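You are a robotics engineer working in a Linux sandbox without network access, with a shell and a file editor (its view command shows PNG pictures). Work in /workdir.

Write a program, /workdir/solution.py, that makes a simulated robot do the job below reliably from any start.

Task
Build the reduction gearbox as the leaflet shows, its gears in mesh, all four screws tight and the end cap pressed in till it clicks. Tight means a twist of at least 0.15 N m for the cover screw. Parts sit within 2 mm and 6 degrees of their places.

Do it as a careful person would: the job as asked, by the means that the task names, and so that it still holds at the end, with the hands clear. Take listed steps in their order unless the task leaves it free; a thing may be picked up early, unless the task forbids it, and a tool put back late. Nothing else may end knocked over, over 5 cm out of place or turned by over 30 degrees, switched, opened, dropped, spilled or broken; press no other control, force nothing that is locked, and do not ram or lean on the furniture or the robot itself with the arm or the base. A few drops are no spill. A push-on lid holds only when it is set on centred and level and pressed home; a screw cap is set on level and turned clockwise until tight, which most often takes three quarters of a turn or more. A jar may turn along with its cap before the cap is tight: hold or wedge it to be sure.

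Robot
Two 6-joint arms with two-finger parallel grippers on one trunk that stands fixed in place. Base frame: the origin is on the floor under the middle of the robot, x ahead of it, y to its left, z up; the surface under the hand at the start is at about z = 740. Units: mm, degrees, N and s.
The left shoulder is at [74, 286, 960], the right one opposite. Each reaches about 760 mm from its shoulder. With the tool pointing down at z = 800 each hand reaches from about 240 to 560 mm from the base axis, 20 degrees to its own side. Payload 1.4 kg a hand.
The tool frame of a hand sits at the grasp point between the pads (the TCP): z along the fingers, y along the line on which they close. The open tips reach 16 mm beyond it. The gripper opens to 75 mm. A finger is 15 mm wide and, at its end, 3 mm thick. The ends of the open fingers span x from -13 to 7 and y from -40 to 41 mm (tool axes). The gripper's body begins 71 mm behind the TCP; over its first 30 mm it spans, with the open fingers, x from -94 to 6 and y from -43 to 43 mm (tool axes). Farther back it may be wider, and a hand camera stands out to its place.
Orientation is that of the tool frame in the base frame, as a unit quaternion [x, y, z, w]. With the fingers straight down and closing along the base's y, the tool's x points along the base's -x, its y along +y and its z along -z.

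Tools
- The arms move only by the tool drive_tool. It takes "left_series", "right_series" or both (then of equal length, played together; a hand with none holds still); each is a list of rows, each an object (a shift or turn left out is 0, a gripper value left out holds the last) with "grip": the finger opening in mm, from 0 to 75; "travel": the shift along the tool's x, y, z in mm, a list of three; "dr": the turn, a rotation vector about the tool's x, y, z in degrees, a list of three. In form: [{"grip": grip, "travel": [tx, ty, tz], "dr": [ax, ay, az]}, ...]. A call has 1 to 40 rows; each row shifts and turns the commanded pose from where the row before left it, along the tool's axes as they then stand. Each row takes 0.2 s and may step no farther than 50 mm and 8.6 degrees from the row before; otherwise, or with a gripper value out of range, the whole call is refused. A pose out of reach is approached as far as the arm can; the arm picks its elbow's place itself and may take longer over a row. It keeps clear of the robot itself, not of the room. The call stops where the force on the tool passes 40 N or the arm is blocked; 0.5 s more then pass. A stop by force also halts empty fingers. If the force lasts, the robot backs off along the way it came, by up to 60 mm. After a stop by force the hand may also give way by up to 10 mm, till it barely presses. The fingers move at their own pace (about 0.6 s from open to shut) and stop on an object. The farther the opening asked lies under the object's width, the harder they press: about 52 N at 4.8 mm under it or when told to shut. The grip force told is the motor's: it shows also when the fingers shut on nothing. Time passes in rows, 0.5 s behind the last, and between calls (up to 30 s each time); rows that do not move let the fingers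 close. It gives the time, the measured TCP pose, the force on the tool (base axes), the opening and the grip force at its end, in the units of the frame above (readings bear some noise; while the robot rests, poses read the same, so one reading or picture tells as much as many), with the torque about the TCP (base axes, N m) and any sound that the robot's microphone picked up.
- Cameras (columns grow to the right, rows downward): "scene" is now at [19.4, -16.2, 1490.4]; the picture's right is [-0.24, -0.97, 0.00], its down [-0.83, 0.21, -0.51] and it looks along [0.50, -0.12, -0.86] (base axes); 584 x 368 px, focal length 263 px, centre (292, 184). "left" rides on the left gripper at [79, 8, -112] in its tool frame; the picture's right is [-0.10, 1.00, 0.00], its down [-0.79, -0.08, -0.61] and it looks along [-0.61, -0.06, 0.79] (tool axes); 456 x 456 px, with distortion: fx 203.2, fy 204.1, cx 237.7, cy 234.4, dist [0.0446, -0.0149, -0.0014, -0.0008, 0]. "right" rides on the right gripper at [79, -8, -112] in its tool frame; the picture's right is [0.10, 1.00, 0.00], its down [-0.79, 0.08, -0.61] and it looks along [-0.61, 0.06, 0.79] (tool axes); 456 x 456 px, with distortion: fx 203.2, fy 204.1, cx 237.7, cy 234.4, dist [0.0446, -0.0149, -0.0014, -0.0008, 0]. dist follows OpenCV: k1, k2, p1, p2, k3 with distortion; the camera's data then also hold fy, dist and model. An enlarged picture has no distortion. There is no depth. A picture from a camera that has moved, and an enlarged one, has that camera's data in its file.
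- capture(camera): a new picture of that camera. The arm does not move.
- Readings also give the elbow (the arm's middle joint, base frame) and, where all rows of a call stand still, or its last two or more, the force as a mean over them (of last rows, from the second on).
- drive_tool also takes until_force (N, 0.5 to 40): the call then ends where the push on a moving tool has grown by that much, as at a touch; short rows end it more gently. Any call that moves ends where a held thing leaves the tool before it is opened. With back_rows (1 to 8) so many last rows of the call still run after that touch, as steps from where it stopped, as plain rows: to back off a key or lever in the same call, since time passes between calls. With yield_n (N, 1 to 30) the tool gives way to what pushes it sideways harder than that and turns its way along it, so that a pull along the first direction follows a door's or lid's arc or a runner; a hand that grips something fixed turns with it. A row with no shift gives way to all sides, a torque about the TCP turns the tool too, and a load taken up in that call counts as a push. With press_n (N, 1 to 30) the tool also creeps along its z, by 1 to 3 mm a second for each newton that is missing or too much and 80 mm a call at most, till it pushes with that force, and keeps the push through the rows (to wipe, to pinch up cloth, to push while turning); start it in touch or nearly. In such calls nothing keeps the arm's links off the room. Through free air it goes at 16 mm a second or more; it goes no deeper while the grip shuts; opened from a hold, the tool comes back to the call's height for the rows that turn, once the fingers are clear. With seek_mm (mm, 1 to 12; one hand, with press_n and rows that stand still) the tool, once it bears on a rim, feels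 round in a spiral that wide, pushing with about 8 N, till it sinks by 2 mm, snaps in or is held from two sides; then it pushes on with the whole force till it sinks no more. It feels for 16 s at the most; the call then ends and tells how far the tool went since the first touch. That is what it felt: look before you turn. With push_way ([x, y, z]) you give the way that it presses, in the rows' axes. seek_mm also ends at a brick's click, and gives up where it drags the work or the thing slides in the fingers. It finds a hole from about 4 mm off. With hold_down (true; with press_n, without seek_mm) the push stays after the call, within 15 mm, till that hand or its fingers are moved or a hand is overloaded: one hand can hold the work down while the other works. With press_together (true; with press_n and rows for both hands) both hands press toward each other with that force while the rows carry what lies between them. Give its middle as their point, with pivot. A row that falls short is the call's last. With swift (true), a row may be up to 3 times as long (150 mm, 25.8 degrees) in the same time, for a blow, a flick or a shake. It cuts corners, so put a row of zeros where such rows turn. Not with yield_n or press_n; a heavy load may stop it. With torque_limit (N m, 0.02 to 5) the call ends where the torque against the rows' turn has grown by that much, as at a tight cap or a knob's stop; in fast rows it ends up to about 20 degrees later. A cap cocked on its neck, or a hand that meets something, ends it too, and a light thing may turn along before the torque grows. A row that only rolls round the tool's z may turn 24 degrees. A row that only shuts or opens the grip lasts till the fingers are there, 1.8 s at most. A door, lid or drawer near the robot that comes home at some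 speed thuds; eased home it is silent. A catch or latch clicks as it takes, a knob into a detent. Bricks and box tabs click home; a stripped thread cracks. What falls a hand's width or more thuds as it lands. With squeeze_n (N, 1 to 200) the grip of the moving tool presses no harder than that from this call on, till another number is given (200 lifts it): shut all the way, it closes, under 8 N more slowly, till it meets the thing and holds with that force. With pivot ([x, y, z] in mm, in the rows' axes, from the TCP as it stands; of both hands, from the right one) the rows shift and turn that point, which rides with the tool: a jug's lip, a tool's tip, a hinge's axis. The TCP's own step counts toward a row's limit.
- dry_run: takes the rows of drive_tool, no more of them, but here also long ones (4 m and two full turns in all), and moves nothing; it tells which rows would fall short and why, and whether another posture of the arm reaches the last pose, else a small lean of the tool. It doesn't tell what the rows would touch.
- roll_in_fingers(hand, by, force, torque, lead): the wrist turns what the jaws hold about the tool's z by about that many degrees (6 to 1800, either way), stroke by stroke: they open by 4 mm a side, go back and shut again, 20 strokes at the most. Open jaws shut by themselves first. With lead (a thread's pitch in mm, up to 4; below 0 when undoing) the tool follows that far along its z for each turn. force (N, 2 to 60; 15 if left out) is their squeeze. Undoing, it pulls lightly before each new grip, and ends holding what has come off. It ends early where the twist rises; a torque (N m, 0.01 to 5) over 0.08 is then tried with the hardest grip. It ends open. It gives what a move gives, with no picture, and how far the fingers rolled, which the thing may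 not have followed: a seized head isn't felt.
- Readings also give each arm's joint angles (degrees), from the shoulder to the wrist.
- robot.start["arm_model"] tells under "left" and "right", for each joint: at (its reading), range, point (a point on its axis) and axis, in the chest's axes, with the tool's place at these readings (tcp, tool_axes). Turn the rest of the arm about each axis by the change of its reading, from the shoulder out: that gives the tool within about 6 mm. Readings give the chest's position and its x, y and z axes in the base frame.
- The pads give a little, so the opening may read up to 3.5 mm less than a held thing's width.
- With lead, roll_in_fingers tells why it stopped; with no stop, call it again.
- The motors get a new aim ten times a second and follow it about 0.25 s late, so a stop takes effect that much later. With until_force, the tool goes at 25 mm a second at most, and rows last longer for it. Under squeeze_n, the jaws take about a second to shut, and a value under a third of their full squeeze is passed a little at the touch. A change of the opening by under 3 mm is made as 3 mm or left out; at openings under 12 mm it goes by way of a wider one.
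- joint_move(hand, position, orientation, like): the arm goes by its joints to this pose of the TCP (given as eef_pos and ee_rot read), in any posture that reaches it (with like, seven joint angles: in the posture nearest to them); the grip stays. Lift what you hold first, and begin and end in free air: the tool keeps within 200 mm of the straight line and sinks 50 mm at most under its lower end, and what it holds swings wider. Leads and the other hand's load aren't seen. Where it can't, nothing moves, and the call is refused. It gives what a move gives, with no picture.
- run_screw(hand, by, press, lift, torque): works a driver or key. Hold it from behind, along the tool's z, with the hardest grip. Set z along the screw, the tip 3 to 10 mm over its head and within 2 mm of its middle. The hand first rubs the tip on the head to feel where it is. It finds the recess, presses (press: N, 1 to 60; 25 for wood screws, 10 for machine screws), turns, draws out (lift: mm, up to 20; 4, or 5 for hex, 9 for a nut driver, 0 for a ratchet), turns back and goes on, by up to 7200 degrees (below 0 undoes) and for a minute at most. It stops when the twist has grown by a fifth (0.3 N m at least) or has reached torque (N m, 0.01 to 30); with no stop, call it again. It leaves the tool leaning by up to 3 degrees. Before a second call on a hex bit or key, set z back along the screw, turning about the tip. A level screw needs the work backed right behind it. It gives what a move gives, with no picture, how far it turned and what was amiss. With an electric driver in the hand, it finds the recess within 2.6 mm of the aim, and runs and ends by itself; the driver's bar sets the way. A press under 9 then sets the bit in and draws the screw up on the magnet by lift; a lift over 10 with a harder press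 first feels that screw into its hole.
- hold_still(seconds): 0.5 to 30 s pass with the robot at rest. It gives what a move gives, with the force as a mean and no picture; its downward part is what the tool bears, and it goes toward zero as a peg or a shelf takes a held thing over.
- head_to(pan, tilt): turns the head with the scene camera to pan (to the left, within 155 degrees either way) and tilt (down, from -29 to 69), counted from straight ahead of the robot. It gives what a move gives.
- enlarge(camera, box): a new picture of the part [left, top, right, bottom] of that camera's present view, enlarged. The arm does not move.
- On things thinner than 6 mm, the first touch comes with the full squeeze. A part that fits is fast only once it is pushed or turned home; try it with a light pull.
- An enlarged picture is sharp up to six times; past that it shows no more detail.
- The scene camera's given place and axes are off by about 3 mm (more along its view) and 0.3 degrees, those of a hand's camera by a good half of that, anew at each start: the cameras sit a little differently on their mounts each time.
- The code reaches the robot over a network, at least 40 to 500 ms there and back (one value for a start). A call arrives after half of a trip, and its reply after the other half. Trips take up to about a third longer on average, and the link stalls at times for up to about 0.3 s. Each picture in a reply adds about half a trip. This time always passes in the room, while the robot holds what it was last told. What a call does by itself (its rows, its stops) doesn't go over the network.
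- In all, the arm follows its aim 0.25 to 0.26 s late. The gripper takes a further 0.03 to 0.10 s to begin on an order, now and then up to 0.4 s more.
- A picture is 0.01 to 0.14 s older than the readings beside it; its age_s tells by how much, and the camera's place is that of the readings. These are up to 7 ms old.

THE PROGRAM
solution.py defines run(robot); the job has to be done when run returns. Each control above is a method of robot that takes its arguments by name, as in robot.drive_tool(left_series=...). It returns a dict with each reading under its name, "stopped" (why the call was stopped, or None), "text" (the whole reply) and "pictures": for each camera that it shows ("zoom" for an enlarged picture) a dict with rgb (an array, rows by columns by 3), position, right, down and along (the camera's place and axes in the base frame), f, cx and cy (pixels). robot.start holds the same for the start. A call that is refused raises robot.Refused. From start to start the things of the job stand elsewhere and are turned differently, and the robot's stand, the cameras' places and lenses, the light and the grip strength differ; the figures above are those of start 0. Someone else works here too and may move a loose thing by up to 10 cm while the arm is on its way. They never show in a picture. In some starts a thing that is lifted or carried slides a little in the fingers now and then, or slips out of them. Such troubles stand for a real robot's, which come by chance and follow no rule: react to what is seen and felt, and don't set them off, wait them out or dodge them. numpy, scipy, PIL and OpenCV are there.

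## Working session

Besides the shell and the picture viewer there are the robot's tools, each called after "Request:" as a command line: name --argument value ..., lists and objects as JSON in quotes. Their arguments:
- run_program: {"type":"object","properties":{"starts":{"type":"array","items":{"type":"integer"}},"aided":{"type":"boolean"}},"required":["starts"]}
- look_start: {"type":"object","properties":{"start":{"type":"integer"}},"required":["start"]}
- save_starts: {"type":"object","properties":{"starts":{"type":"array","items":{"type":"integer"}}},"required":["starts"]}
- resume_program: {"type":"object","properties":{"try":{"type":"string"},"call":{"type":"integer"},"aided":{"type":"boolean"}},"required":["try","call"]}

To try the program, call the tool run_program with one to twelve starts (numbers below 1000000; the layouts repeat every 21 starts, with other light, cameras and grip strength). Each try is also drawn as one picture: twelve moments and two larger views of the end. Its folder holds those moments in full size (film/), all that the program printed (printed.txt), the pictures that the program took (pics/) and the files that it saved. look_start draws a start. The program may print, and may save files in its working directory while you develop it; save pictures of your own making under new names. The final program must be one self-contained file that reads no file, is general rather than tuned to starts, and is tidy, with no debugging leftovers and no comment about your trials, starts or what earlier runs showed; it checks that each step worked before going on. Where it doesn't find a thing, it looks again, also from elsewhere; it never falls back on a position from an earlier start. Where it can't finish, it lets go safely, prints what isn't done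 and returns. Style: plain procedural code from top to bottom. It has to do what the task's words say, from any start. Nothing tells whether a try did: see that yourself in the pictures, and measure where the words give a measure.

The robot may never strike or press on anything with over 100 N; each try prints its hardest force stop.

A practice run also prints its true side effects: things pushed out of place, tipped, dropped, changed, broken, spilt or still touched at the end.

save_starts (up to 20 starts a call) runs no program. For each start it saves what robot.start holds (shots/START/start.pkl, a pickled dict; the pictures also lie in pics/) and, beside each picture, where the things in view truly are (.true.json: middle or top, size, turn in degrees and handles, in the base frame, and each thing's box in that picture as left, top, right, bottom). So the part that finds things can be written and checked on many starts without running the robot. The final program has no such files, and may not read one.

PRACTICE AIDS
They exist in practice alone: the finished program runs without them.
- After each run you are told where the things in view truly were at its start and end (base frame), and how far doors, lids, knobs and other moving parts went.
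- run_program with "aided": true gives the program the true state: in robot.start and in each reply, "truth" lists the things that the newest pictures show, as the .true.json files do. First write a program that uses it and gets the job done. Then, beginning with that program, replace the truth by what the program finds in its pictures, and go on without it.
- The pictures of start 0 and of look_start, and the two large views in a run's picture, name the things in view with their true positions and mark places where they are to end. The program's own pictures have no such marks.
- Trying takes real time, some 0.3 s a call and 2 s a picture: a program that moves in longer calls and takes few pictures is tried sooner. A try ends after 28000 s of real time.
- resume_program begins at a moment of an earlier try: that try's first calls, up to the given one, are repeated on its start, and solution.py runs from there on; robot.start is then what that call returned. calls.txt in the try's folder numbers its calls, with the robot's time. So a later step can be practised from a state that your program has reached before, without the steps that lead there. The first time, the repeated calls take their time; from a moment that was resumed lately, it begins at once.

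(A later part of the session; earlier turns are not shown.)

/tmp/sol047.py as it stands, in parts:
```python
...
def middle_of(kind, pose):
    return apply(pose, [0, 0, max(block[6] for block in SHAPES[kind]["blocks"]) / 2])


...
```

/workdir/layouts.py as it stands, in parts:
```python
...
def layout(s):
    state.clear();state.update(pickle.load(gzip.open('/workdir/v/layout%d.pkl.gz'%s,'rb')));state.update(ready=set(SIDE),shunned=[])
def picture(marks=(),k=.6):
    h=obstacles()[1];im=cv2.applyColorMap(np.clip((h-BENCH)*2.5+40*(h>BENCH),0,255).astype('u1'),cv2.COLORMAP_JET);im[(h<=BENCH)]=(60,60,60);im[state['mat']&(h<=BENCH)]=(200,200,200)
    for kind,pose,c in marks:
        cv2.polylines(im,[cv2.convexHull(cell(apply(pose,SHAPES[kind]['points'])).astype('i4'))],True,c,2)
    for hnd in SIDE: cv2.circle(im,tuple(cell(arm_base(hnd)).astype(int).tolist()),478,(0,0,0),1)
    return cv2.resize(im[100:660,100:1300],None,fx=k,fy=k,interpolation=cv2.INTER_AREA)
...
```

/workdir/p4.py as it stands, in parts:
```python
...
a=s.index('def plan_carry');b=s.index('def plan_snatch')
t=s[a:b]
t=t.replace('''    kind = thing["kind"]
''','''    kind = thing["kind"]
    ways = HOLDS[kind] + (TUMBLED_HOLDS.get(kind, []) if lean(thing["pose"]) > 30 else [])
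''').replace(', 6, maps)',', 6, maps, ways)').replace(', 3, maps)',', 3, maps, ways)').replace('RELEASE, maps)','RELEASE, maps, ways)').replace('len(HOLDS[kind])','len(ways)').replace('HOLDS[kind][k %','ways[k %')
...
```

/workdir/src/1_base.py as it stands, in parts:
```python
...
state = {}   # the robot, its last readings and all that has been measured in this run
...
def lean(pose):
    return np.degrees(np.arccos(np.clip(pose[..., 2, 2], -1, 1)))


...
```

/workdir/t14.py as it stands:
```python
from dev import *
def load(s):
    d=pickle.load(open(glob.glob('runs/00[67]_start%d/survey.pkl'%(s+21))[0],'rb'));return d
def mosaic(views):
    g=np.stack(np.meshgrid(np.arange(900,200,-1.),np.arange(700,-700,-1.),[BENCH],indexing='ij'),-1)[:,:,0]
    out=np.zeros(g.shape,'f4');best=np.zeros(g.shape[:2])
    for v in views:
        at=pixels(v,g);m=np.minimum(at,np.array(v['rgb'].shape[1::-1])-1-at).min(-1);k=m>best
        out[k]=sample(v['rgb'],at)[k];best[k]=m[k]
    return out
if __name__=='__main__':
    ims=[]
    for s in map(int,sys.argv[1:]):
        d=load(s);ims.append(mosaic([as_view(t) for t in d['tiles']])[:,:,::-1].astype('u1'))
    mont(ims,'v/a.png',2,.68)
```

```bash
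cd /workdir && (HE=0 python t42.py 5 7 1 > /tmp/f1.txt 2>&1 &  HE=-7 python t42.py 5 7 1 > /tmp/f2.txt 2>&1; wait); cat /tmp/f1.txt /tmp/f2.txt; python - <<'EOF'
from layouts import *
ims=[]
for s in (5,7):
    layout(s);state['head error']=np.eye(4)
    ims.append(picture([(t['kind'],t['pose'],(0,0,255)) for t in state['things']],.9))
    print([(t['kind'],middle_of(t['kind'],t['pose']).round().tolist(),round(lean(t['pose']))) for t in state['things']])
cv2.imwrite('v/a.png',np.vstack(ims))
EOF
ls -d runs/*start{5,26,47,68,89,110,131,152} 2>/dev/null
```

```text
5 slide->[482.  -5.] ['bearing', 'cluster', 'cap'](inf)(0.4)(0.8) awk 2.8 | INF bearing[782. 262.] rake 10.2 (array([-30.,  52.]), 55) output[761.  91.] 7.7 INF cover[ 686. -357.]slide 6.6 screw[ 533. -281.] 5.9
7 slide->[466. -52.] [] awk 1.7 | INF bearing[331. -83.] rake inf 
1 slide->[407. 102.] [] awk 0.7 | INF bearing[717. 407.] rake 9.6 (array([-58., -16.]), 42)
5 slide->[462. -85.] ['cap', 'screw'](0.8)(3.3) awk 4.3 | INF bearing[498.  52.] rake inf  INF bearing[782. 262.] rake 10.3 (array([-30.,  52.]), 55) output[761.  91.] 8.2 INF cover[ 686. -357.]slide 7.1
7 slide->[466. -52.] [] awk 1.7 | INF bearing[331. -83.] rake inf 
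1 slide->[407. 102.] [] awk 0.7 | INF bearing[717. 407.] rake 9.6 (array([-58., -16.]), 42)
[('housing', [682.0, -65.0, 768.0], 0), ('cover', [686.0, -357.0, 749.0], 0), ('bearing', [618.0, 341.0, 744.0], 0), ('bearing', [562.0, 217.0, 744.0], 0), ('bearing', [445.0, 221.0, 744.0], 0), ('bearing', [498.0, 52.0, 744.0], 0), ('bearing', [782.0, 262.0, 744.0], 0), ('bearing', [411.0, 69.0, 744.0], 0), ('cluster', [517.0, 76.0, 767.0], 0), ('output', [761.0, 91.0, 782.0], 1), ('cap', [532.0, -14.0, 746.0], 0), ('pinion', [508.0, 285.0, 780.0], 0), ('screw', [473.0, -364.0, 746.0], 76), ('screw', [549.0, -165.0, 746.0], 77), ('screw', [533.0, -281.0, 746.0], 78), ('screw', [472.0, -315.0, 745.0], 78)]
[('housing', [486.0, -152.0, 768.0], 0), ('cover', [554.0, -371.0, 749.0], 0), ('bearing', [311.0, 237.0, 744.0], 0), ('bearing', [449.0, 270.0, 744.0], 0), ('bearing', [501.0, 109.0, 744.0], 0), ('bearing', [368.0, -7.0, 744.0], 0), ('bearing', [310.0, 62.0, 744.0], 0), ('bearing', [331.0, -83.0, 744.0], 0), ('cluster', [352.0, -96.0, 767.0], 1), ('output', [405.0, 87.0, 779.0], 0), ('cap', [653.0, -174.0, 746.0], 0), ('pinion', [583.0, 205.0, 780.0], 0), ('screw', [460.0, -419.0, 746.0], 77), ('screw', [442.0, -299.0, 746.0], 76), ('screw', [426.0, -343.0, 746.0], 79)]
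runs/006_start26
runs/010_start26
runs/011_start26
runs/032_start89
runs/033_start110
runs/034_start110
runs/047_start152
```

View /workdir/v/a.png

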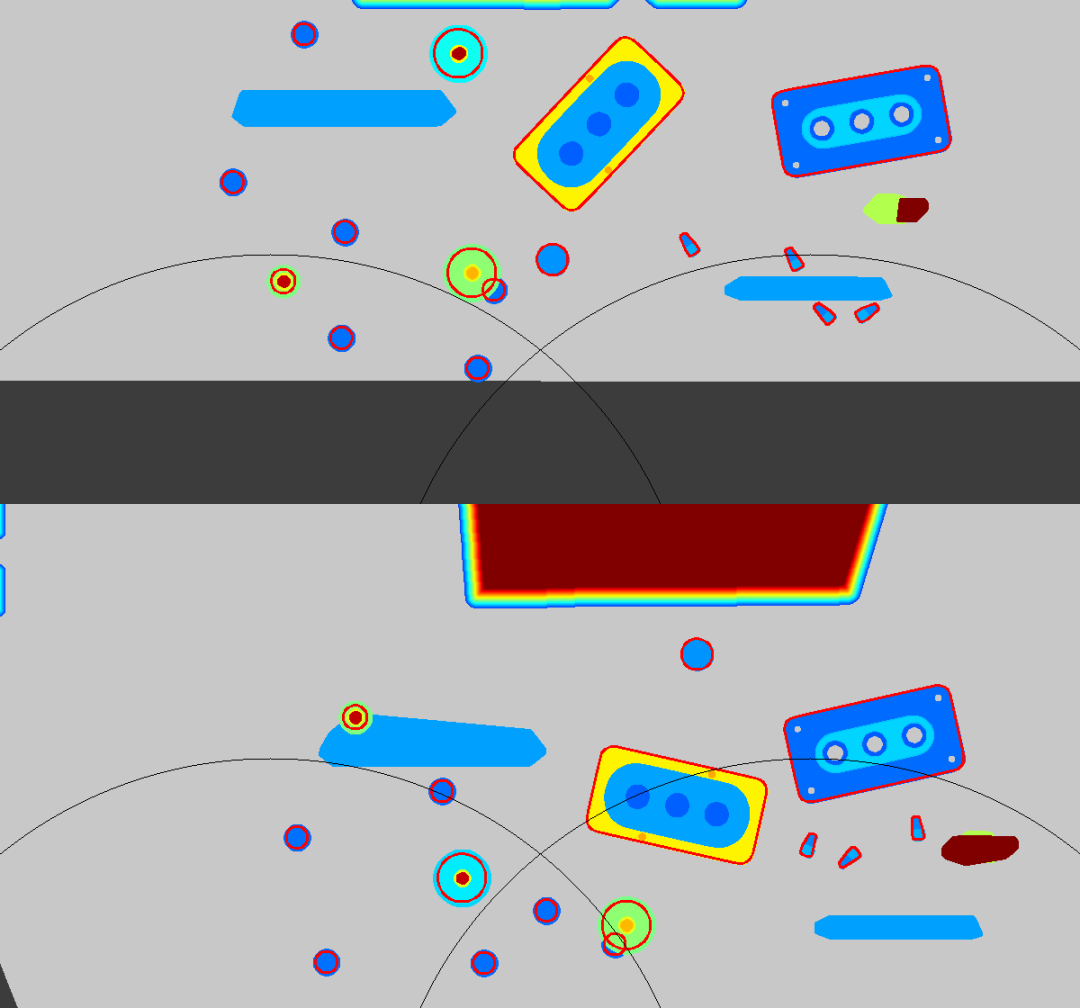

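```bash
cd /workdir && cat src/2_shapes.py src/3_vision.py
```

```text
# ---------------------------------------------------------------- shapes of the parts
# A block is (x, y, half length, half width, corner radius, bottom, top). A rim is the outline of a
# block at one height, with +1 where its inside is the brighter side, -1 the darker, 0 either.
# The two rims of a CHAMFER are easily mixed up, so in sharp views they count only where they hide what is behind.

CHAMFER = 2
COUNTS = {"bearing": 6, "output": 1, "cluster": 1, "pinion": 1, "cover": 1, "screw": 4, "cap": 1}
SHAFTS = ("output", "cluster", "pinion")
FLANGE, POCKET_FLOOR = 49.0, 6.6
POCKETS = (-45, 0, 45)
SCREW_HOLES = [(x, y) for x in (-80, 80) for y in (-35, 35)]
DOWELS = [(30, 42.5), (-30, -42.5)]


def disc(radius, bottom, top, x=0, y=0):
    return x, y, radius, radius, radius, bottom, top


def ring(radius, height, polarity=0, x=0, y=0):
    return x, y, radius, radius, radius, height, polarity


def outline(x, y, half_x, half_y, radius, height, step):
    """Points and counter-clockwise tangents round a rectangle with round corners."""
    points, normals = [], []
    for k, signs in enumerate(((1, 1), (-1, 1), (-1, -1), (1, -1))):
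        corner = np.multiply(signs, [half_x - radius, half_y - radius])
        count = max(4, int(1.57 * radius / step))
        angles = (k + (np.arange(count) + 0.5) / count) * np.pi / 2
        normals.append(np.c_[np.cos(angles), np.sin(angles)])
        points.append(corner + radius * normals[-1])
        out = np.array([np.cos((k + 1) * np.pi / 2), np.sin((k + 1) * np.pi / 2)])
        along = np.arange(step / 2, 2 * abs(corner[k % 2]), step)
        normals.append(np.tile(out, (len(along), 1)))
        points.append(corner + radius * out + np.outer(along, [-out[1], out[0]]))
    points, normals = np.vstack(points) + [x, y], np.vstack(normals)
    level = np.zeros(len(points))
    return np.c_[points, level + height], np.c_[-normals[:, 1], normals[:, 0], level]


def shape(blocks, rims, rods=(), hollows=(), step=1.0, dark=False):
    """An outline model. Rods show their two sides; of a dark thing only the silhouette counts."""
    lines = [outline(*rim[:6], step) for rim in rims]
    return {"blocks": blocks, "hollows": hollows, "rods": rods, "dark": dark,
            "points": np.vstack([points for points, _ in lines]),
            "tangents": np.vstack([tangents for _, tangents in lines]),
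            "polarity": np.concatenate([[rim[6]] * len(line[0]) for rim, line in zip(rims, lines)])}


def shaft_shape(length, gears):
    """A shaft with gears, each given as (root radius, bottom, top) from the lowest up."""
    root, _, top = gears[-1]
    blocks = [disc(4.5, 0, length), disc(5.82, 1.4, length - 1.4), disc(8.55, 8, 45.5)]
    blocks += [disc(*gear) for gear in gears] + [disc(r + 4.4, low + 1.5, high - 2) for r, low, high in gears]
    rims = [ring(4.5, length), ring(5.82, length - 1.4), ring(8.55, 45.5), ring(root, top), ring(8.55, 8), ring(4.5, 0)]
    model = shape(blocks, rims, [(5.82, 48.5, length - 2), (8.55, top + 1, 45), (8.55, 8.5, gears[0][1])])
    model["silhouette"] = shape(blocks, [ring(block[2], height) for block in blocks for height in block[5:]],
                                [block[4:] for block in blocks], dark=True)
    return model


SHAPES = {
    "housing": shape(
        [(0, 0, 94, 48, 13, 0, FLANGE)] + [disc(2.95, 0, 56.7, *at) for at in DOWELS],
        [(0, 0, 94, 48, 13.2, FLANGE, 1), (0, 0, 82, 37, 34.4, FLANGE, -1)]
        + [ring(3.3, FLANGE, -1, *at) for at in SCREW_HOLES]
        + [ring(*size, x) for x in POCKETS for size in ((15.2, 13.5, -1), (14.1, POCKET_FLOOR, 1))],
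        hollows=[(0, 0, 82, 37, 34.4, 13.5, 60)] + [disc(14.12, POCKET_FLOOR, 20, x) for x in POCKETS], step=2.0),
    "cover": shape(
        [(0, 0, 93.7, 47.8, 12.7, 0, 6.75), (0, 0, 92.7, 46.8, 12, 0, 7.9), (0, 0, 66, 21, 21, 0, 16.4),
         (0, 0, 64.6, 19.6, 19.6, 0, 18)],
        [(0, 0, *size, CHAMFER) for size in ((93.75, 47.8, 12.7, 0.35), (93.75, 47.8, 12.7, 6.75), (92.7, 46.8, 12, 7.9),
                                             (66, 21, 21, 16.4), (64.6, 19.6, 19.6, 18))]
        + [ring(4.11, 7.9, -1, *at) for at in SCREW_HOLES] + [ring(2.97, 7.9, 0, *at) for at in DOWELS]
        + [ring(*size, CHAMFER, x) for x in POCKETS for size in ((14.12, 16.8), (15.2, 18))],
        hollows=[disc(14.12, 6, 30, x) for x in POCKETS] + [disc(15.2, 16.8, 30, x) for x in POCKETS]
        + [disc(9.2, -5, 30, x) for x in POCKETS] + [disc(4.1, -5, 30, *at) for at in SCREW_HOLES], step=1.5),
    "bearing": shape([disc(14, 1, 6.9), disc(13, 0, 8)], [ring(8.42, 8), ring(11.74, 8)], step=0.7),
    "cap": shape([disc(14, 0, 4), disc(17, 3.9, 10.8), disc(15.8, 4, 12)],
                 [ring(17, 10.8), ring(17, 3.9), ring(15.8, 12)], [(17, 4, 10.8)], dark=True),
    "screw": shape([disc(3.0, 0, 16), disc(3.8, 0.9, 16), disc(6.5, 16, 23.5), disc(6.0, 16, 24)],
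                   [ring(3.0, 0), ring(3.8, 0.9), ring(6.5, 16), ring(6.5, 23.5), ring(6.0, 24)],
                   [(3.8, 1, 16), (6.5, 16, 23.5)], step=0.7, dark=True),
    "output": shaft_shape(80, [(26.5, 8.5, 21.1)]),
    "cluster": shaft_shape(55.5, [(13.05, 8.5, 21.1), (26.5, 24, 36.7)]),
    "pinion": shaft_shape(80, [(13.05, 24, 37)]),
}

# One finger's outline as the hand camera sees it, with y counted from the finger's inner face.
FINGER_EDGE = np.array([[6.28, 14.79, -30.04], [5.89, 7.59, -12.08], [5.66, 2.7, 16.15],
                        [4.99, 0.1, 15.39], [-6.12, -0.11, 14.41], [-28.46, 0.47, -11.46]])
# Its cross sections: z, x of the back, x of the front, thickness.
FINGER_CUTS = np.array([[-58, -94, 7, 25], [-43, -70, 7, 20], [-30, -49, 7, 15], [-12, -30, 6.5, 7.6],
                        [1, -19, 6.5, 5.4], [16, -6, 6, 2.7]])


def block_distance(points, block):
    x, y, half_x, half_y, radius, bottom, top = block
    u, v = abs(points[..., 0] - x) - half_x + radius, abs(points[..., 1] - y) - half_y + radius
    flat = np.hypot(np.maximum(u, 0), np.maximum(v, 0)) + np.minimum(np.maximum(u, v), 0) - radius
    return np.maximum(flat, np.maximum(bottom - points[..., 2], points[..., 2] - top))


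def distance(model, points):
    """Signed distance of points, given in the model's own frame, from its body."""
    if "parts" in model:
        return np.min([distance(part, apply(inv(seat), points)) for part, seat in model["parts"]], 0)
    gap = np.min([block_distance(points, block) for block in model["blocks"]], 0)
    for hollow in model["hollows"]:
        gap = np.maximum(gap, -block_distance(points, hollow))
    return gap


def gearbox_shape():
    """The outline model of the gearbox as far as it is built, in the housing's frame."""
    parts = [("housing", np.eye(4))] + state["built"]
    shown = ("cover" if "cover" in dict(parts) else "housing", "bearing")
    edged = [(SHAPES[kind], seat) for kind, seat in parts if kind in shown]
    return {"parts": [(SHAPES[kind], seat) for kind, seat in parts], "dark": False,
            "points": np.vstack([apply(seat, model["points"]) for model, seat in edged]),
            "tangents": np.vstack([model["tangents"] @ seat[:3, :3].T for model, seat in edged]),
            "polarity": np.concatenate([model["polarity"] for model, _ in edged])}


def block_points(block, step):
    return np.vstack([outline(*block[:5], height, step)[0] for height in block[5:]])


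def finger_points(width, side):
    """Points on the two faces of one finger, in the tool frame."""
    z = np.r_[-58:-10:8, -10:15:4, 16]
    back, front, thick = (np.interp(z, FINGER_CUTS[:, 0], FINGER_CUTS[:, k]) for k in (1, 2, 3))
    return np.vstack([np.c_[back + share * (front - back), side * (width / 2 + y), z]
                      for share in np.linspace(0, 1, 7) for y in (0 * z, thick)])


def both_fingers(width):
    return np.vstack([finger_points(width, 1), finger_points(width, -1)])


def body_blocks(hand):
    """The gripper's body, the wrist and the hand camera, in the tool frame."""
    return [(-44, 0, 51, 44, 5, -100, -58), (-44, 0, 36, 29, 5, -100, -58), (-44, 0, 21, 14, 5, -100, -58),
            disc(32, -170, -100, -44), (85, 8 * SIDE[hand], 15, 15, 2, -132, -102), (35, 0, 45, 8, 2, -126, -112)]


def body_points(hand):
    return np.vstack([block_points(block, 14) for block in body_blocks(hand)])


# ---------------------------------------------------------------- fitting outlines to pictures

REACHES = (8, 5, 3, 2.5, 2.5)   # how many pixels from a model's edge a fit looks, round by round


def pixels(view, points):
    """Where points of the base frame lie in a view."""
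    local = apply(inv(view["pose"]), points)
    return local[..., :2] / np.maximum(local[..., 2:], 1) * view["f"] + view["centre"]


def on_level(view, pixel, height):
    """The points at a height that lie behind pixels."""
    flat = (np.asarray(pixel, float) - view["centre"]) / view["f"]
    rays = np.concatenate([flat, np.ones_like(flat[..., :1])], -1) @ view["pose"][:3, :3].T
    eye = view["pose"][:3, 3]
    return eye + rays * (height - eye[2]) / np.minimum(rays[..., 2:], -1e-3)


def sample(image, at):
    if not at.size:
        return np.zeros(at.shape[:-1] + image.shape[2:])
    flat = at.reshape(len(at), -1, 2).astype("f4")
    values = cv2.remap(image, flat[..., 0], flat[..., 1], cv2.INTER_LINEAR, borderMode=cv2.BORDER_REPLICATE)
    return values.reshape(at.shape[:-1] + image.shape[2:])


def as_view(picture):
    axes = np.column_stack([picture["right"], picture["down"], picture["along"]])
    rgb = cv2.GaussianBlur(np.asarray(picture["rgb"], "f4"), (0, 0), 0.7)
    return {"rgb": rgb, "f": picture["f"], "centre": np.array([picture["cx"], picture["cy"]]) - 0.5,
            "pose": frame(picture["position"], Rotation.from_matrix(axes).as_matrix()),
            "free": np.ones(rgb.shape[:2], "f4")}


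def hide(view, points):
    """Marks what lies behind the hull of these points as hidden in a view."""
    hull = cv2.convexHull(np.clip(pixels(view, points), -9000, 9000).astype("i4"))
    cv2.fillConvexPoly(view["free"], hull, 0)
    cv2.polylines(view["free"], [hull], True, 0, 7)
    view.pop("slopes", None)


def hide_thing(view, kind, pose):
    for block in SHAPES[kind]["blocks"]:
        hide(view, apply(pose, block_points(block, 4)))


def enlarged(camera, whole, middle, share):
    """A picture of a share of a camera's whole view, round a pixel of it."""
    size = np.array(whole["rgb"].shape[1::-1], float)
    half = size / 2 * np.clip(share, 1 / 6, 1)
    middle = np.clip(middle, half, size - half)
    box = np.r_[middle - half, middle + half].tolist()
    return as_view(call("enlarge", camera=camera, box=box)["pictures"]["zoom"])


def zoom(camera, whole, points):
    at = pixels(whole, points)
    return enlarged(camera, whole, (at.min(0) + at.max(0)) / 2, (np.ptp(at, axis=0) / whole["rgb"].shape[1::-1]).max())


def camera_view(camera, points):
    """What a camera sees round the points, with the camera where it truly is and the hands marked as hidden."""
    lens = state["lens"][camera]
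    pose = tool(camera) @ state["mount"][camera] if camera in SIDE else state["head error"] @ lens["pose"]
    view = dict(zoom(camera, dict(lens, pose=pose), points), pose=pose)
    for hand in [camera] if camera in SIDE else SIDE:
        for side in (1, -1):
            finger = finger_points(opening(hand), side)
            for part in (finger[:, 2] >= -11, finger[:, 2] <= -9):
                hide(view, apply(tool(hand), finger[part]))
        for block in [(-44, 0, 51, 60, 5, -75, -56)] if camera == hand else body_blocks(hand):
            hide(view, apply(tool(hand), block_points(block, 20)))
        if camera != hand:
            elbow, wrist = state["read"][hand + "_elbow"], apply(tool(hand), [-44.2, 0, -200])
            hide(view, np.vstack([joint + block_points(disc(48, -40, 40), 20) for joint in (elbow, wrist)]))
    return view


def surround(model, pose, margin):
    """Points that enclose a thing with a margin."""
    points = apply(pose, model["points"][::3])
    return np.vstack([points + margin * way for way in (X, -X, Y, -Y)])


def visible_edges(view, model, pose, exact=False):
    """The model's edge points that the camera can see, their pixels, normals there and polarities.
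    A view may bring a map of the heights of other things that stand in its way."""
    eye = apply(inv(pose), view["pose"][:3, 3])
    points, tangents, polarity = [model["points"]], [model["tangents"]], [model["polarity"]]
    for radius, bottom, top in model.get("rods", ()):
        z = np.arange(bottom + 0.5, top, 1.0)
        for side in (1, -1):
            angle = np.arctan2(eye[1], eye[0]) + side * np.arccos(min(radius / norm(eye[:2]), 1))
            points.append(np.c_[0 * z + radius * np.cos(angle), 0 * z + radius * np.sin(angle), z])
            tangents.append(np.tile(side * Z, (len(z), 1)))
            polarity.append(0 * z)
    points, tangents, polarity = np.vstack(points), np.vstack(tangents), np.concatenate(polarity)
    at = pixels(view, apply(pose, points))
    along = pixels(view, apply(pose, points + 0.1 * tangents)) - at
    normals = along[:, ::-1] * [-1, 1] / (norm(along, axis=1)[:, None] + 1e-12)
    keep, steps = np.ones(len(points), bool), np.r_[0.8, 1.6, 2.6, 4:30:2, 30:90:4]
    rays = (eye - points) / norm(eye - points, axis=1)[:, None]
    if "heights" in view:
        sights = apply(pose, points[:, None] + steps[:, None] * rays[:, None])
        keep &= (sights[..., 2] > look_up(view["heights"], sights) - 2.5).all(1)
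    if "dark" in model:
        steps = np.r_[steps, -steps] if model["dark"] else steps
        keep &= distance(model, points[:, None] + steps[:, None] * rays[:, None]).min(1) > -0.05
        chamfer = keep & (polarity == CHAMFER) & (exact and view["f"] > norm(eye))
        keep[chamfer] = distance(model, points[chamfer, None] - steps[:4, None] * rays[chamfer, None]).min(1) > -0.05
        polarity = np.where(polarity == CHAMFER, 0, polarity)
        if model["dark"]:
            aside = 0.6 * np.c_[normals, 0 * polarity] @ (inv(pose) @ view["pose"])[:3, :3].T
            depth = distance(model, (points + aside)[:, None] + steps[:, None] * rays[:, None]).min(1)
            polarity = np.where(depth > 0, -1, 1)
    keep = np.flatnonzero(keep)
    if np.ptp(points[:, 0]) > 100:   # the far edges of a large thing crowd together and would outvote the near ones
        keep = keep[np.sort(np.unique(np.round(at[keep] / 3) @ [1, 1j], return_index=True)[1])]
    return points[keep], at[keep], normals[keep], polarity[keep]


def in_sight(view, at):
    inside = ((at > 3) & (at < np.array(view["rgb"].shape[1::-1]) - 4)).all(1)
    return inside & (sample(view["free"], at[:, None])[:, 0] > 0.5)


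def nearest_edges(view, at, normals, polarity, reach):
    """Along each normal: the offset of the likeliest edge in the picture, and a weight for it."""
    offsets = np.arange(-reach - 1.5, reach + 1.6, 0.5)
    line = at[:, None] + offsets[:, None] * normals[:, None]
    profile = sum(sample(view["rgb"], line + k * normals[:, None, ::-1] * [-1, 1]) for k in (-1, 0, 1)) / 3
    slope, offsets = profile[:, 2:] - profile[:, :-2], offsets[1:-1]
    strength = norm(slope, axis=2) * (slope.sum(2) * polarity[:, None] <= 0)
    peaks = (strength[:, 1:-1] >= strength[:, :-2]) & (strength[:, 1:-1] > strength[:, 2:])
    score = peaks * np.sqrt(strength[:, 1:-1]) * np.exp(-(offsets[1:-1] / reach) ** 2)
    rows, top = np.arange(len(at)), score.argmax(1) + 1
    before, peak, after = (strength[rows, top + k] for k in (-1, 0, 1))
    contrast = peak / (profile[rows, top + 1].mean(1) + 30) * (score.max(1) > 0)
    between = 0.25 * (before - after) / np.minimum(before - 2 * peak + after, -1e-6)
    return offsets[top] + np.clip(between, -0.5, 0.5), np.clip((contrast - 0.035) / 0.12, 0, 1)


def fit(view, model, pose, spread, reaches=REACHES):
    """Refines a pose so that the model's edges meet the picture's, within a spread of six numbers
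    along and about the model's axes. Gives the pose and the share of edge points that match."""
    start, stiffness = pose, np.diag(1 / np.square(spread))
    for reach in reaches:
        points, at, normals, polarity = visible_edges(view, model, pose, exact=reach < 4)
        seen = in_sight(view, at)
        if seen.sum() < np.clip(0.25 * len(seen), 12, 80):
            return start, 0.0
        points, at, normals, polarity = points[seen], at[seen], normals[seen], polarity[seen]
        offsets, trust = nearest_edges(view, at, normals, polarity, reach)
        goals = at + offsets[:, None] * normals
        for _ in range(4):
            relative = inv(view["pose"]) @ pose
            local = apply(relative, points)
            errors = ((goals - pixels(view, apply(pose, points))) * normals).sum(1)
            slope = np.c_[normals, -(normals * local[:, :2]).sum(1) / local[:, 2]] * view["f"] / local[:, 2:]
            slope = slope @ relative[:3, :3]
            slope = np.c_[slope, np.radians(np.cross(points, slope))]
            weighted = slope.T * trust / (1 + (4 * errors / reach) ** 2) ** 2
            pull = weighted @ errors + stiffness @ untwist(inv(pose) @ start)
            pose = pose @ twist(np.linalg.solve(weighted @ slope + stiffness, pull))
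    return pose, float(np.mean((abs(errors) < 1.2) & (trust > 0.1)))


def slope_maps(view):
    """At half size, how plainly the picture has an edge of each of 16 directions, with either polarity or its own."""
    if "slopes" not in view:
        small = cv2.GaussianBlur(cv2.pyrDown(np.log(view["rgb"] + 30)), (0, 0), 0.8)
        shown = cv2.erode(cv2.resize(view["free"], small.shape[1::-1]), np.ones((3, 3)))
        dx, dy = (np.moveaxis(cv2.Sobel(small, -1, k, 1 - k), 2, 0) * shown / 8 for k in (1, 0))
        maps = []
        for angle in np.arange(8, dtype="f4") * np.pi / 8:
            across, along = dx * np.cos(angle) + dy * np.sin(angle), dx * np.sin(angle) - dy * np.cos(angle)
            maps.append(np.clip([abs(across).sum(0), -across.sum(0), across.sum(0)] - 0.7 * abs(along).sum(0), 0, 0.2))
        view["slopes"] = [(either, own) for either, own, _ in maps] + [(either, own) for either, _, own in maps]
    return view["slopes"]


def search(view, model, poses, span):
    """Slides each pose by up to span mm across and down the picture: level, where the camera looks steeply.
    Gives the best places, best first."""
    slopes, found = slope_maps(view), []
    for pose in poses:
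        points, at, normals, polarity = visible_edges(view, model, pose)
        chosen = np.arange(0, len(at), len(at) // 150 + 1)
        points, middle = apply(pose, points), apply(pose, model["points"].mean(0))
        depth = apply(inv(view["pose"]), middle)[2]
        if view["pose"][2, 3] - middle[2] > depth / 2:
            strides = on_level(view, pixels(view, middle) + 2 * np.eye(2), middle[2]) - middle
        else:
            strides = 2 * view["pose"][:3, :2].T * depth / view["f"]
        far = (span / norm(strides, axis=1)).astype(int) + 1
        flows = np.stack([pixels(view, points + stride) - at for stride in strides], -1) / 2
        bins = np.round(heading(normals * np.where(polarity < 0, -1, 1)[:, None]) / 22.5).astype(int) % 16
        votes = np.zeros(2 * far[::-1] + 1, "f4")
        for k in chosen:
            votes += cv2.warpAffine(slopes[bins[k]][int(polarity[k] != 0)], np.c_[flows[k], at[k] / 2 - flows[k] @ far],
                                    votes.shape[::-1], flags=cv2.INTER_NEAREST | cv2.WARP_INVERSE_MAP)
        shift = np.array(np.unravel_index(votes.argmax(), votes.shape))[::-1] - far
        found.append((votes.max() / max(len(chosen), 1), frame(shift @ strides) @ pose))
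    return [pose for _, pose in sorted(found, key=lambda item: -item[0])]


def best(fits):
    return max(fits, key=lambda result: result[1])


def match(view, model, poses, span, spread, reaches=REACHES):
    """The best fit of a model near any of these poses, and its quality."""
    return best(fit(view, model, pose, spread, reaches) for pose in search(view, model, poses, span)[:3])


def recoloured(view, rgb):
    """A view with another picture, which may be grey."""
    return dict(view, rgb=np.maximum(rgb.reshape(*view["free"].shape, -1), np.zeros(3)).astype("f4"))


def recognise(view, model, poses, span, spread):
    """Like match, by what tells a thing best: a bearing by the red of its seal, other things by their colours made
    stronger, a screw with the blue racks made bright, and a shiny shaft that isn't upright first by its silhouette."""
    rgb, large = view["rgb"], np.ptp(model["points"][:, 0]) > 100
    strong = 3 * rgb - 2 * rgb.mean(2, keepdims=True)
    if model is SHAPES["screw"]:
        strong += 5 * np.maximum(rgb[..., 2:] - 1.1 * rgb[..., 1:2], 0)
    vivid = recoloured(view, rgb @ [2, -1, -1] if model is SHAPES["bearing"] else strong)
    fits = [match(vivid, model, poses, span, spread, (14, 10) + REACHES if large else REACHES)]
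    if not large:
        fits.append(fit(vivid, model, poses[0], spread))
    if "silhouette" in model and lean(poses[0]) > 12:
        logs = np.log(rgb + 6)
        red, green, blue = np.moveaxis(logs - np.median(logs, axis=(0, 1)), -1, 0)
        matness = recoloured(view, np.maximum(200 - 900 * np.hypot(red - green, blue - green), 20))
        for pose in search(matness, model["silhouette"], poses, span)[:5]:
            pose = fit(matness, model["silhouette"], pose, spread, (20, 14, 8, 5, 4))[0]
            fits.append(fit(vivid, model, pose, np.minimum(spread, 3), REACHES[1:]))
    return best(fits)
```

```bash
cd /workdir && sed -n 58,230p src/4_survey.py; echo; cat tests/log.py; cat build.py
```

```text
def colours(view):
    """Masks of the colours that matter, judged against the mat's own colour."""
    logs, middle = np.log(view["rgb"] + 6), np.s_[220:560:4, 300:1100:4]
    usual = np.median(logs[middle][view["free"][middle] > 0], axis=0)
    red, green, blue = np.moveaxis(logs - usual, -1, 0)
    light, warm, cool = (red + green + blue) / 3, red - green, blue - green
    mat, fixture = (abs(warm - 0.02) < 0.12) & (abs(cool) < 0.09) & (light > -1.1), cool > 0.4
    return {"mat": mat, "blue": fixture, "thing": ~mat & ~fixture, "black": ~fixture & (green < -0.85),
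            "dark": ~mat & (cool < 0.55) & (green < -0.3),
            "red": (warm > 0.6) & (cool > -0.33 * warm), "brass": (warm > 0.2) & (cool < -0.33 * warm)}


def resting(kind, middle, leaning, azimuth, level=BENCH):
    """The pose of a thing that rests on a level with its middle over a point."""
    model = SHAPES[kind]
    centred = turn(Z, azimuth) @ turn(Y, leaning) @ frame([0, 0, -max(b[6] for b in model["blocks"]) / 2])
    lowest = min(apply(centred, block_points(block, 1))[:, 2].min() for block in model["blocks"])
    return frame([middle[0], middle[1], level - lowest]) @ centred


def resting_poses(kind, middle, level=BENCH):
    return [resting(kind, middle, leaning, azimuth, level) for leaning in RESTING_LEANS[kind]
            for azimuth in np.arange(0.0, 360, 360 if leaning == 180 else 20)]


def middle_of(kind, pose):
    return apply(pose, [0, 0, max(block[6] for block in SHAPES[kind]["blocks"]) / 2])


def rest_spread(kind, pose, height=1.0):
    """How freely a fit may move a resting thing, along and about its own axes."""
    if kind in ("housing", "cover"):
        return 8, 8, height, 0.3 * height, 0.3 * height, 6
    if lean(pose) < 45 or lean(pose) > 170:
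        tip = 4 if kind in SHAFTS or 2 < lean(pose) < 45 else 0.5
        return 6, 6, height, tip, tip, 0.01
    return height + 0.5, 6, 6, 10, 2 if kind == "screw" else 6, 0.01


def match_resting(view, kind, pose, span):
    return match(view, SHAPES[kind], [pose], span, rest_spread(kind, pose))


def silhouette(view, blocks, pose):
    inside = np.zeros(view["free"].shape, "u1")
    for block in blocks:
        at = np.round(pixels(view, apply(pose, block_points(block, 2))))
        cv2.fillConvexPoly(inside, cv2.convexHull(at.astype("i4")), 1)
    return inside > 0


def hide_clutter(view, masks):
    """Hides the leaflet and all else that reaches the map's far border. Gives the mat and the clutter's heights."""
    bare = np.zeros(MAP_SIZE, "u1")
    patch = blobs(cv2.morphologyEx(masks["mat"].astype("u1"), cv2.MORPH_OPEN, round_kernel(3)) > 0, 1)[0]
    bare[tuple(patch.T[::-1])] = 1
    mat = cv2.fillConvexPoly(np.zeros(MAP_SIZE, "u1"), cv2.convexHull(patch.astype("i4")), 1)
    solid = cv2.morphologyEx(((1 - bare) * view["free"]).astype("u1"), cv2.MORPH_OPEN, np.ones((41, 41)))
    labels = cv2.connectedComponents(solid)[1]
    clutter = cv2.dilate((np.isin(labels, labels[:40]) * solid).astype("u1") * mat, round_kernel(6))
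    view["free"] *= (1 - clutter) * mat
    return (mat > 0) & (clutter == 0), BENCH + np.minimum(4 * cv2.distanceTransform(clutter, cv2.DIST_L2, 3), 300)


def add_fixtures(view, masks, heights):
    """Enters the key, its stand and the racks in the heights, and hides their fittings. Gives the racks' tops."""
    for patch in blobs(masks["red"] & state["mat"], 700):
        bar = on_level(view, patch, BENCH + 100)
        paint(heights, bar, BENCH + 114)
        hide(view, bar)
    racks = np.zeros(MAP_SIZE, "u1")
    for patch in blobs(masks["blue"] & (view["free"] > 0), 900, join=6):
        top = RACK_TOP if np.ptp(patch[:, 0]) > 110 else BENCH + 40
        low, high = np.zeros(MAP_SIZE, "u1"), np.zeros(MAP_SIZE, "u1")
        paint(low, on_level(view, patch, BENCH), 1)
        paint(high, on_level(view, patch, top - 3), 1)
        heights[(low & high) > 0] = np.maximum(heights[(low & high) > 0], top)
        if top == RACK_TOP:
            racks |= low
        else:
            hide(view, on_level(view, patch, BENCH))
    return racks > 0


def find_slab(view, model):
    """Where the gearbox or the loose cover stands on the bench, or None."""
    poses = [standing(560, -60, yaw) for yaw in np.arange(0, 180, 4.0)]
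    pose, quality = match(view, model, poses, (480, 300), (8, 8, 3, 1, 1, 6))
    return standing(*pose[:2, 3], heading(pose[:3, 0])) if quality > 0.35 else None


def find_bearings(view, masks):
    radius = np.hypot(*np.indices((35, 35)) - 17)
    seal = ((radius > 8.5) & (radius < 12.3)).astype("f4")
    pattern = (seal - 1.5 * (radius < 6.5) - 0.5 * (radius > 14.5)) / seal.sum()
    votes = cv2.filter2D(masks["red"] * view["free"], -1, pattern.astype("f4"))
    found = []
    while votes.max() > 0.2:
        row, column = np.unravel_index(votes.argmax(), votes.shape)
        found.append(standing(*on_level(view, [column, row], BENCH + 8)[:2]))
        cv2.circle(votes, (int(column), int(row)), 22, 0, -1)
    return found


def find_round(view, masks, kind, patch, racks):
    """The best pose of a round part at a patch of the map, upright or as it may lie, and a score for it."""
    mine, shown, blocks = np.zeros(MAP_SIZE, bool), view["free"] > 0, SHAPES[kind]["blocks"]
    mine[tuple(patch.T[::-1])] = True
    middle = on_level(view, patch.mean(0), BENCH + {"cap": 9, "screw": 7}.get(kind, 24))
    span = 22 if kind in SHAFTS else 8

    def scored(pose, quality):
        core = silhouette(view, [max(blocks, key=lambda block: block[2])], pose)
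        filled = 1 - (core & masks["mat"]).sum() / max(core.sum(), 1)
        if kind == "screw":
            filled *= min(1, (core & masks["black"]).sum() / max(core.sum(), 1) / (0.2 if lean(pose) < 45 else 0.6))
        return pose, quality * filled * ((silhouette(view, blocks, pose) & mine).sum() / len(patch)) ** 0.5

    def centred(pose):
        moments = cv2.moments((silhouette(view, blocks, pose) & shown).astype("u1"))
        centre = np.array([moments["m10"], moments["m01"]]) / max(moments["m00"], 1)
        return frame(middle - on_level(view, centre, middle[2])) @ pose

    def likeness(pose):
        inside = silhouette(view, blocks, pose) & shown
        return (inside & mine).sum() / (inside | mine).sum()

    fits = [(None, 0.0)]
    if kind != "screw":
        fits.append(scored(*match_resting(view, kind, standing(*middle[:2]), span)))
    elif racks[mine].mean() > 0.6:
        foot = frame([*on_level(view, patch.mean(0), RACK_SCREW_FOOT + 19)[:2], RACK_SCREW_FOOT])
        return scored(*match_resting(dict(view, heights=np.full(MAP_SIZE, RACK_TOP + 2)), kind, foot, span))
    if fits[-1][1] < 0.62 and kind in SHAFTS:
        poses = sorted(map(centred, resting_poses(kind, middle) + [standing(*middle[:2])]), key=likeness)[-8:]
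        tried = [match_resting(view, kind, pose, 4) for pose in poses]
        fits.append(scored(*max(tried, key=lambda result: result[1] * likeness(result[0]) ** 2)))
    elif fits[-1][1] < 0.62:
        for pose in search(view, SHAPES[kind], resting_poses(kind, middle), span)[:6]:
            pose, score = scored(*fit(view, SHAPES[kind], pose, rest_spread(kind, pose)))
            fits.append((pose, score - 0.1 * (lean(pose) > 170)))
    return best(fits)


def find_loose(view, masks, wanted, racks):
    """The round parts that the map shows; wanted tells how many of each kind there should be."""
    found = []

    def add(kind, pose):
        found.append({"kind": kind, "pose": pose})
        hide_thing(view, kind, pose)

    def likely(kind, pose):
        return not any(kind == other and norm((pose - empty)[:2, 3]) < 15 and abs(lean(pose) - lean(empty)) < 12
                       for other, empty in state["ruled out"])

    for pose in [pose for pose in find_bearings(view, masks) if likely("bearing", pose)][:wanted["bearing"]]:
        add("bearing", pose)
    for kind, colour, least, most in (("cluster", "brass", 500, 9000), ("output", "thing", 1600, 9000),
                                      ("cluster", "thing", 1600, 9000), ("cap", "dark", 500, 1900),
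                                      ("pinion", "thing", 300, 3000), ("screw", "dark", 60, 700)):
        missing = wanted[kind] - [thing["kind"] for thing in found].count(kind)
        mask = cv2.morphologyEx((masks[colour] * view["free"]).astype("u1"), cv2.MORPH_OPEN, round_kernel(3)) > 0
        patches = [patch for patch in blobs(mask, least, join=3 * (colour == "thing"))
                   if len(patch) < most and max(norm(patch.mean(0) - cell(arm_base(hand))) < 790 for hand in SIDE)]
        fits = [find_round(view, masks, kind, patch, racks) for patch in patches[:10 * bool(missing)]]
        fits = [(pose, score) for pose, score in fits if score > 0.35 and likely(kind, pose)]
        taken = []
        for pose, _ in sorted(fits, key=lambda result: -result[1]):
            if len(taken) < missing and all(norm(middle_of(kind, pose) - other) > 10 for other in taken):
                taken.append(middle_of(kind, pose))
                add(kind, pose)
    return found



# ======== practice-only logging
import pickle, time, os, traceback, gzip
np.set_printoptions(suppress=True, precision=2, linewidth=200)
DEV = {"n": 0, "fits": [], "looks": [], "step": -1, "resume": None, "until": 99, "troubles": 0}
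def log(*a): print("[%d %.0fs]" % (DEV["n"], state.get("read", {}).get("clock", 0)), *a, file=open("log.txt", "a"))
def wrap(f):
    old = globals()[f.__name__[1:]]
    globals()[f.__name__[1:]] = lambda *a, **k: f(old, *a, **k)
def _trouble(self, *a):
    DEV["troubles"] += 1
    log("TROUBLE", *a, "<", [fr.name for fr in traceback.extract_stack()[:-1] if fr.name[0] not in "_<" and "solution" in fr.filename][::-1][:6])
    Exception.__init__(self, *a)
Trouble.__init__ = _trouble
@wrap
def _call(old, control, **k):
    DEV["n"] += 1
    r = old(control, **k)
    if r.get("heard"): log("HEARD", r["heard"])
    if r.get("stopped"): log("STOP", r["stopped"][:90])
    return r
@wrap
def _enlarged(old, *a):
    v = old(*a); v["n"] = DEV["n"]; return v
@wrap
def _fit(old, view, model, pose, *a, **k):
    r = old(view, model, pose, *a, **k)
    if "n" in view:
        kind = [n for n, m in SHAPES.items() if m is model]
        DEV["fits"].append((view["n"], kind[0] if kind else list(state["built"]) if "parts" in model else model, view["pose"], view["f"], view["centre"], r[0], r[1], pose, np.packbits(view["free"] > 0.5) if not DEV["fits"] or DEV["fits"][-1][0] != view["n"] else None))
    return r
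def save(name):
    keep = {k: v for k, v in state.items() if k != "robot"}
    keep["read"] = {k: v for k, v in state["read"].items() if k != "pictures"}
    keep["lens"] = {k: dict(v, rgb=np.zeros(v["rgb"].shape[:2] + (0,)), free=None) for k, v in state["lens"].items()}
    pickle.dump((DEV["n"], keep), gzip.open("%s.pkl.gz" % name, "wb", compresslevel=1))
def restore(robot, path):
    DEV["n"], keep = pickle.load(gzip.open(path, "rb"))
    state.update(keep, robot=robot)
    state["read"].update({k: v for k, v in robot.start.items() if k != "pictures"})
def dump(): pickle.dump(DEV["fits"], open("fits.pkl", "wb")); pickle.dump(DEV["looks"], open("looks.pkl", "wb"))
@wrap
def _wake(old, robot):
    if DEV["resume"]: restore(robot, "/workdir/runs/%s/step%d.pkl.gz" % DEV["resume"])
    else: old(robot)
@wrap
def _persist(old, step, *a):
    DEV["step"] += 1
    if DEV["resume"] and DEV["step"] < DEV["resume"][1]: return None
    if DEV["step"] > DEV["until"]: return "enough"
    save("step%d" % DEV["step"]); log("==== STEP", DEV["step"], *a[:1])
    try: return old(step, *a)
    finally: dump()
def _noisy(name):
    old = globals()[name]
    def f(*a):
        try: return old(*a)
        except Trouble: raise
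        except Exception: log("Traceback", traceback.format_exc()); raise
    globals()[name] = f
for _n in ("prepare", "install", "survey"): _noisy(_n)
def guarded(f):
    def run(robot):
        try: f(robot)
        except Exception: log(traceback.format_exc()); print(traceback.format_exc()[-300:])
        finally: dump(); log("END built", len(state["built"]), "troubles", DEV["troubles"])
    return run
run = guarded(run)
def F(hand, what=""):
    r = state["read"]; log(what, "at", tool(hand)[:3, 3].round(1), "F", r[hand + "_contact_force"], "T", r[hand + "_wrist_torque"], "open", opening(hand), r[hand + "_grip_force"])
def rel(pose, H=None):
    H = state["housing"]["pose"] if H is None else H
    p = inv(H) @ pose
    return "%s lean %.1f" % (p[:3, 3].round(2), lean(p))
def snap(hand, size=1.0):
    c = tool(hand) @ state["mount"][hand]; w = dict(state["lens"][hand], pose=c)
    enlarged(hand, w, pixels(w, apply(tool(hand), [0, 0, 16])), size); log(" snap")
@wrap
def _look(old, hand, model, poses, *a, **k):
    r = old(hand, model, poses, *a, **k); DEV["looks"].append((DEV["n"], poses, a[:2]))
    log("   look", hand[0], ([n for n, m in SHAPES.items() if m is model] + ["gearbox"])[0], "q %.2f" % DEV["q"], None if r is None else untwist(inv(poses[0]) @ r).round(1))
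    return r
@wrap
def _sink(old, hand, seen, heights, back):
    for h in heights:
        ok = old(hand, seen, [h], back); log("  sink", h, "ok" if ok else "BLOCKED", rel(holding(hand)[1], seen), state["read"][hand + "_contact_force"])
        if not ok: return False
    return True
@wrap
def _align(old, hand, seat, height, *a, **k):
    r = old(hand, seat, height, *a, **k); log("  aligned", height, rel(holding(hand)[1], r)); return r
@wrap
def _plan_carry(old, thing, *a, **k):
    t = time.process_time(); p = old(thing, *a, **k)
    log(" plan", thing["kind"], thing["pose"][:3, 3].round(), "lean %.0f" % lean(thing["pose"]), p["hand"], "cost %.2f" % p["cost"], "final" if p["final"] else "stage %s lean %.0f" % (p["target"][:3, 3].round(), lean(p["target"])),
        "w", p["width"], "gap", p["gap"], "tilts %.0f %.0f" % tuple(np.degrees(np.arcsin(-(q @ p["grasp"])[2, 0])) for q in (thing["pose"], p["target"])), "%.1fs" % (time.process_time() - t))
    return p
@wrap
def _plan_slide(old, thing, *a):
    t = time.process_time(); p = old(thing, *a)
    if np.isfinite(p["cost"]): log(" SLIDE plan", thing["kind"], p["hand"], "%.1f" % p["cost"], p["path"][0][:2, 3].round(), "->", p["path"][-1][:2, 3].round(), "yaw %.0f -> %.0f" % tuple(heading(p["path"][k][:3, 0]) for k in (0, -1)), "w", p["width"], "at", p["grasp"][:2, 3].round(), "tilt %.0f" % (180 - lean(p["grasp"])), [t["kind"] for t in p["in way"]], "%.1fs" % (time.process_time() - t))
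    else: log(" SLIDE plan none")
    return p
@wrap
def _pick(old, plan):
    log(" PICK", plan["thing"]["kind"], plan["hand"])
    if not old(plan): return log("  REPLAN")
    log("  picked", opening(plan["hand"]), state["read"][plan["hand"] + "_grip_force"], untwist(inv(plan["grasp"]) @ state["held"][plan["hand"]][1]).round(1))
    return True
@wrap
def _plan_snatch(old, thing, maps):
    p = old(thing, maps); log(" SNATCH", thing["pose"][:3, 3].round(), "cost %.2f" % p["cost"], *((p["hand"], p["width"], untwist(turn(Y, 78) @ p["grasp"]).round(), p["target"][:2, 3].round()) if "hand" in p else ())); return p
@wrap
def _straining(old, hand, pose, load):
    log("   strain", load.round(1), "at", tool(hand)[:3, 3].round(1), "aim-here", (pose - tool(hand))[:3, 3].round(1), untwist(pose @ inv(tool(hand)))[5].round(1), "F", state["read"][hand + "_contact_force"], "open", opening(hand))
    return old(hand, pose, load)
@wrap
def _survey(old, tiles):
    t = time.process_time(); old(tiles)
    log(" SURVEY %.0fs" % (time.process_time() - t), "yaw %.1f" % heading(state["housing"]["pose"][:3, 0]), " ".join("%s%s%s" % (t["kind"][:3], middle_of(t["kind"], t["pose"])[:2].round().astype(int), "L%.0f" % lean(t["pose"]) if lean(t["pose"]) > 3 else "") for t in state["things"]))
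@wrap
def _scan(old, kind):
    log(" SCAN", kind); old(kind); log(" scanned", [t["pose"][:3, 3].round() for t in loose(kind)])
@wrap
def _solve_offsets(old, s):
    r = old(s); log("   offsets", s[-1][0], state["offsets"][s[-1][0]].round(1), "misses", r[1].round(1)); return r
@wrap
def _inspect(old, hand, thing):
    r = old(hand, thing); log("  INSPECT", thing["kind"], rel(thing["pose"])); return r
@wrap
def _plan_strokes(old, foot, maps):
    r = old(foot, maps); log("  strokes", r[0], "tilt %.0f" % (180 - lean(r[1])), "range", 10 * len(r[2]) - 10); return r
@wrap
def _set_down(old, hand, target, *a):
    log(" SET DOWN", target[:3, 3].round(), "lean %.0f" % lean(target)); old(hand, target, *a)
@wrap
def _drive(old, hand, poses, *a, **k):
    if len(poses) == 25 and state["held"][hand]: log("   WIGGLE from", (tool(hand) - poses[-1])[:3, 3].round(1))
    r = old(hand, poses, *a, **k)
    if len(poses) and norm((poses[-1] - tool(hand))[:3, 3]) > 22 and "torque_limit" not in k and "start" not in k: log("   SHORT", (poses[-1] - tool(hand))[:3, 3].round(), "at", tool(hand)[:3, 3].round(), len(poses))
    if "torque_limit" in k: log("   stroke", (inv(tool(hand)) @ poses[-1])[:3, 3].round(1), "z %.1f" % poses[-1][2, 3], opening(hand), r[hand + "_wrist_torque"][2])
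    return r
@wrap
def _plan_rake(old, thing, maps):
    p = old(thing, maps); log(" RAKE plan", thing["pose"][:3, 3].round(), "cost %.2f" % p["cost"], *((p["hand"], p["stroke"].round(), "tilt %.0f" % (180 - lean(p["touch"]))) if "hand" in p else ())); return p
@wrap
def _rake(old, plan):
    a = plan["thing"]["pose"]; log(" RAKE", plan["thing"]["kind"]); old(plan); log(" RAKED", (middle_of(plan["thing"]["kind"], plan["thing"]["pose"]) - middle_of(plan["thing"]["kind"], a)).round(1))
@wrap
def _let_go(old, hand, *a):
    log("  let go", opening(hand)); old(hand, *a)
@wrap
def _recognise(old, view, model, *a):
    r = old(view, model, *a); DEV["q"] = r[1]; return r
@wrap
def _search_gearbox(old, kind, seats):
    log(" SCAN gearbox", kind); old(kind, seats); log(" scanned", [(rel(t["pose"])) for t in loose(kind) if on_gearbox(t)])
"python build.py [extra files]: joins src/*.py (and practice-only files) into solution.py"
import glob,sys
parts=sorted(glob.glob('/workdir/src/[0-9]*.py'))+sys.argv[1:]
open('/workdir/solution.py','w').write(''.join(open(f).read() for f in parts))
```

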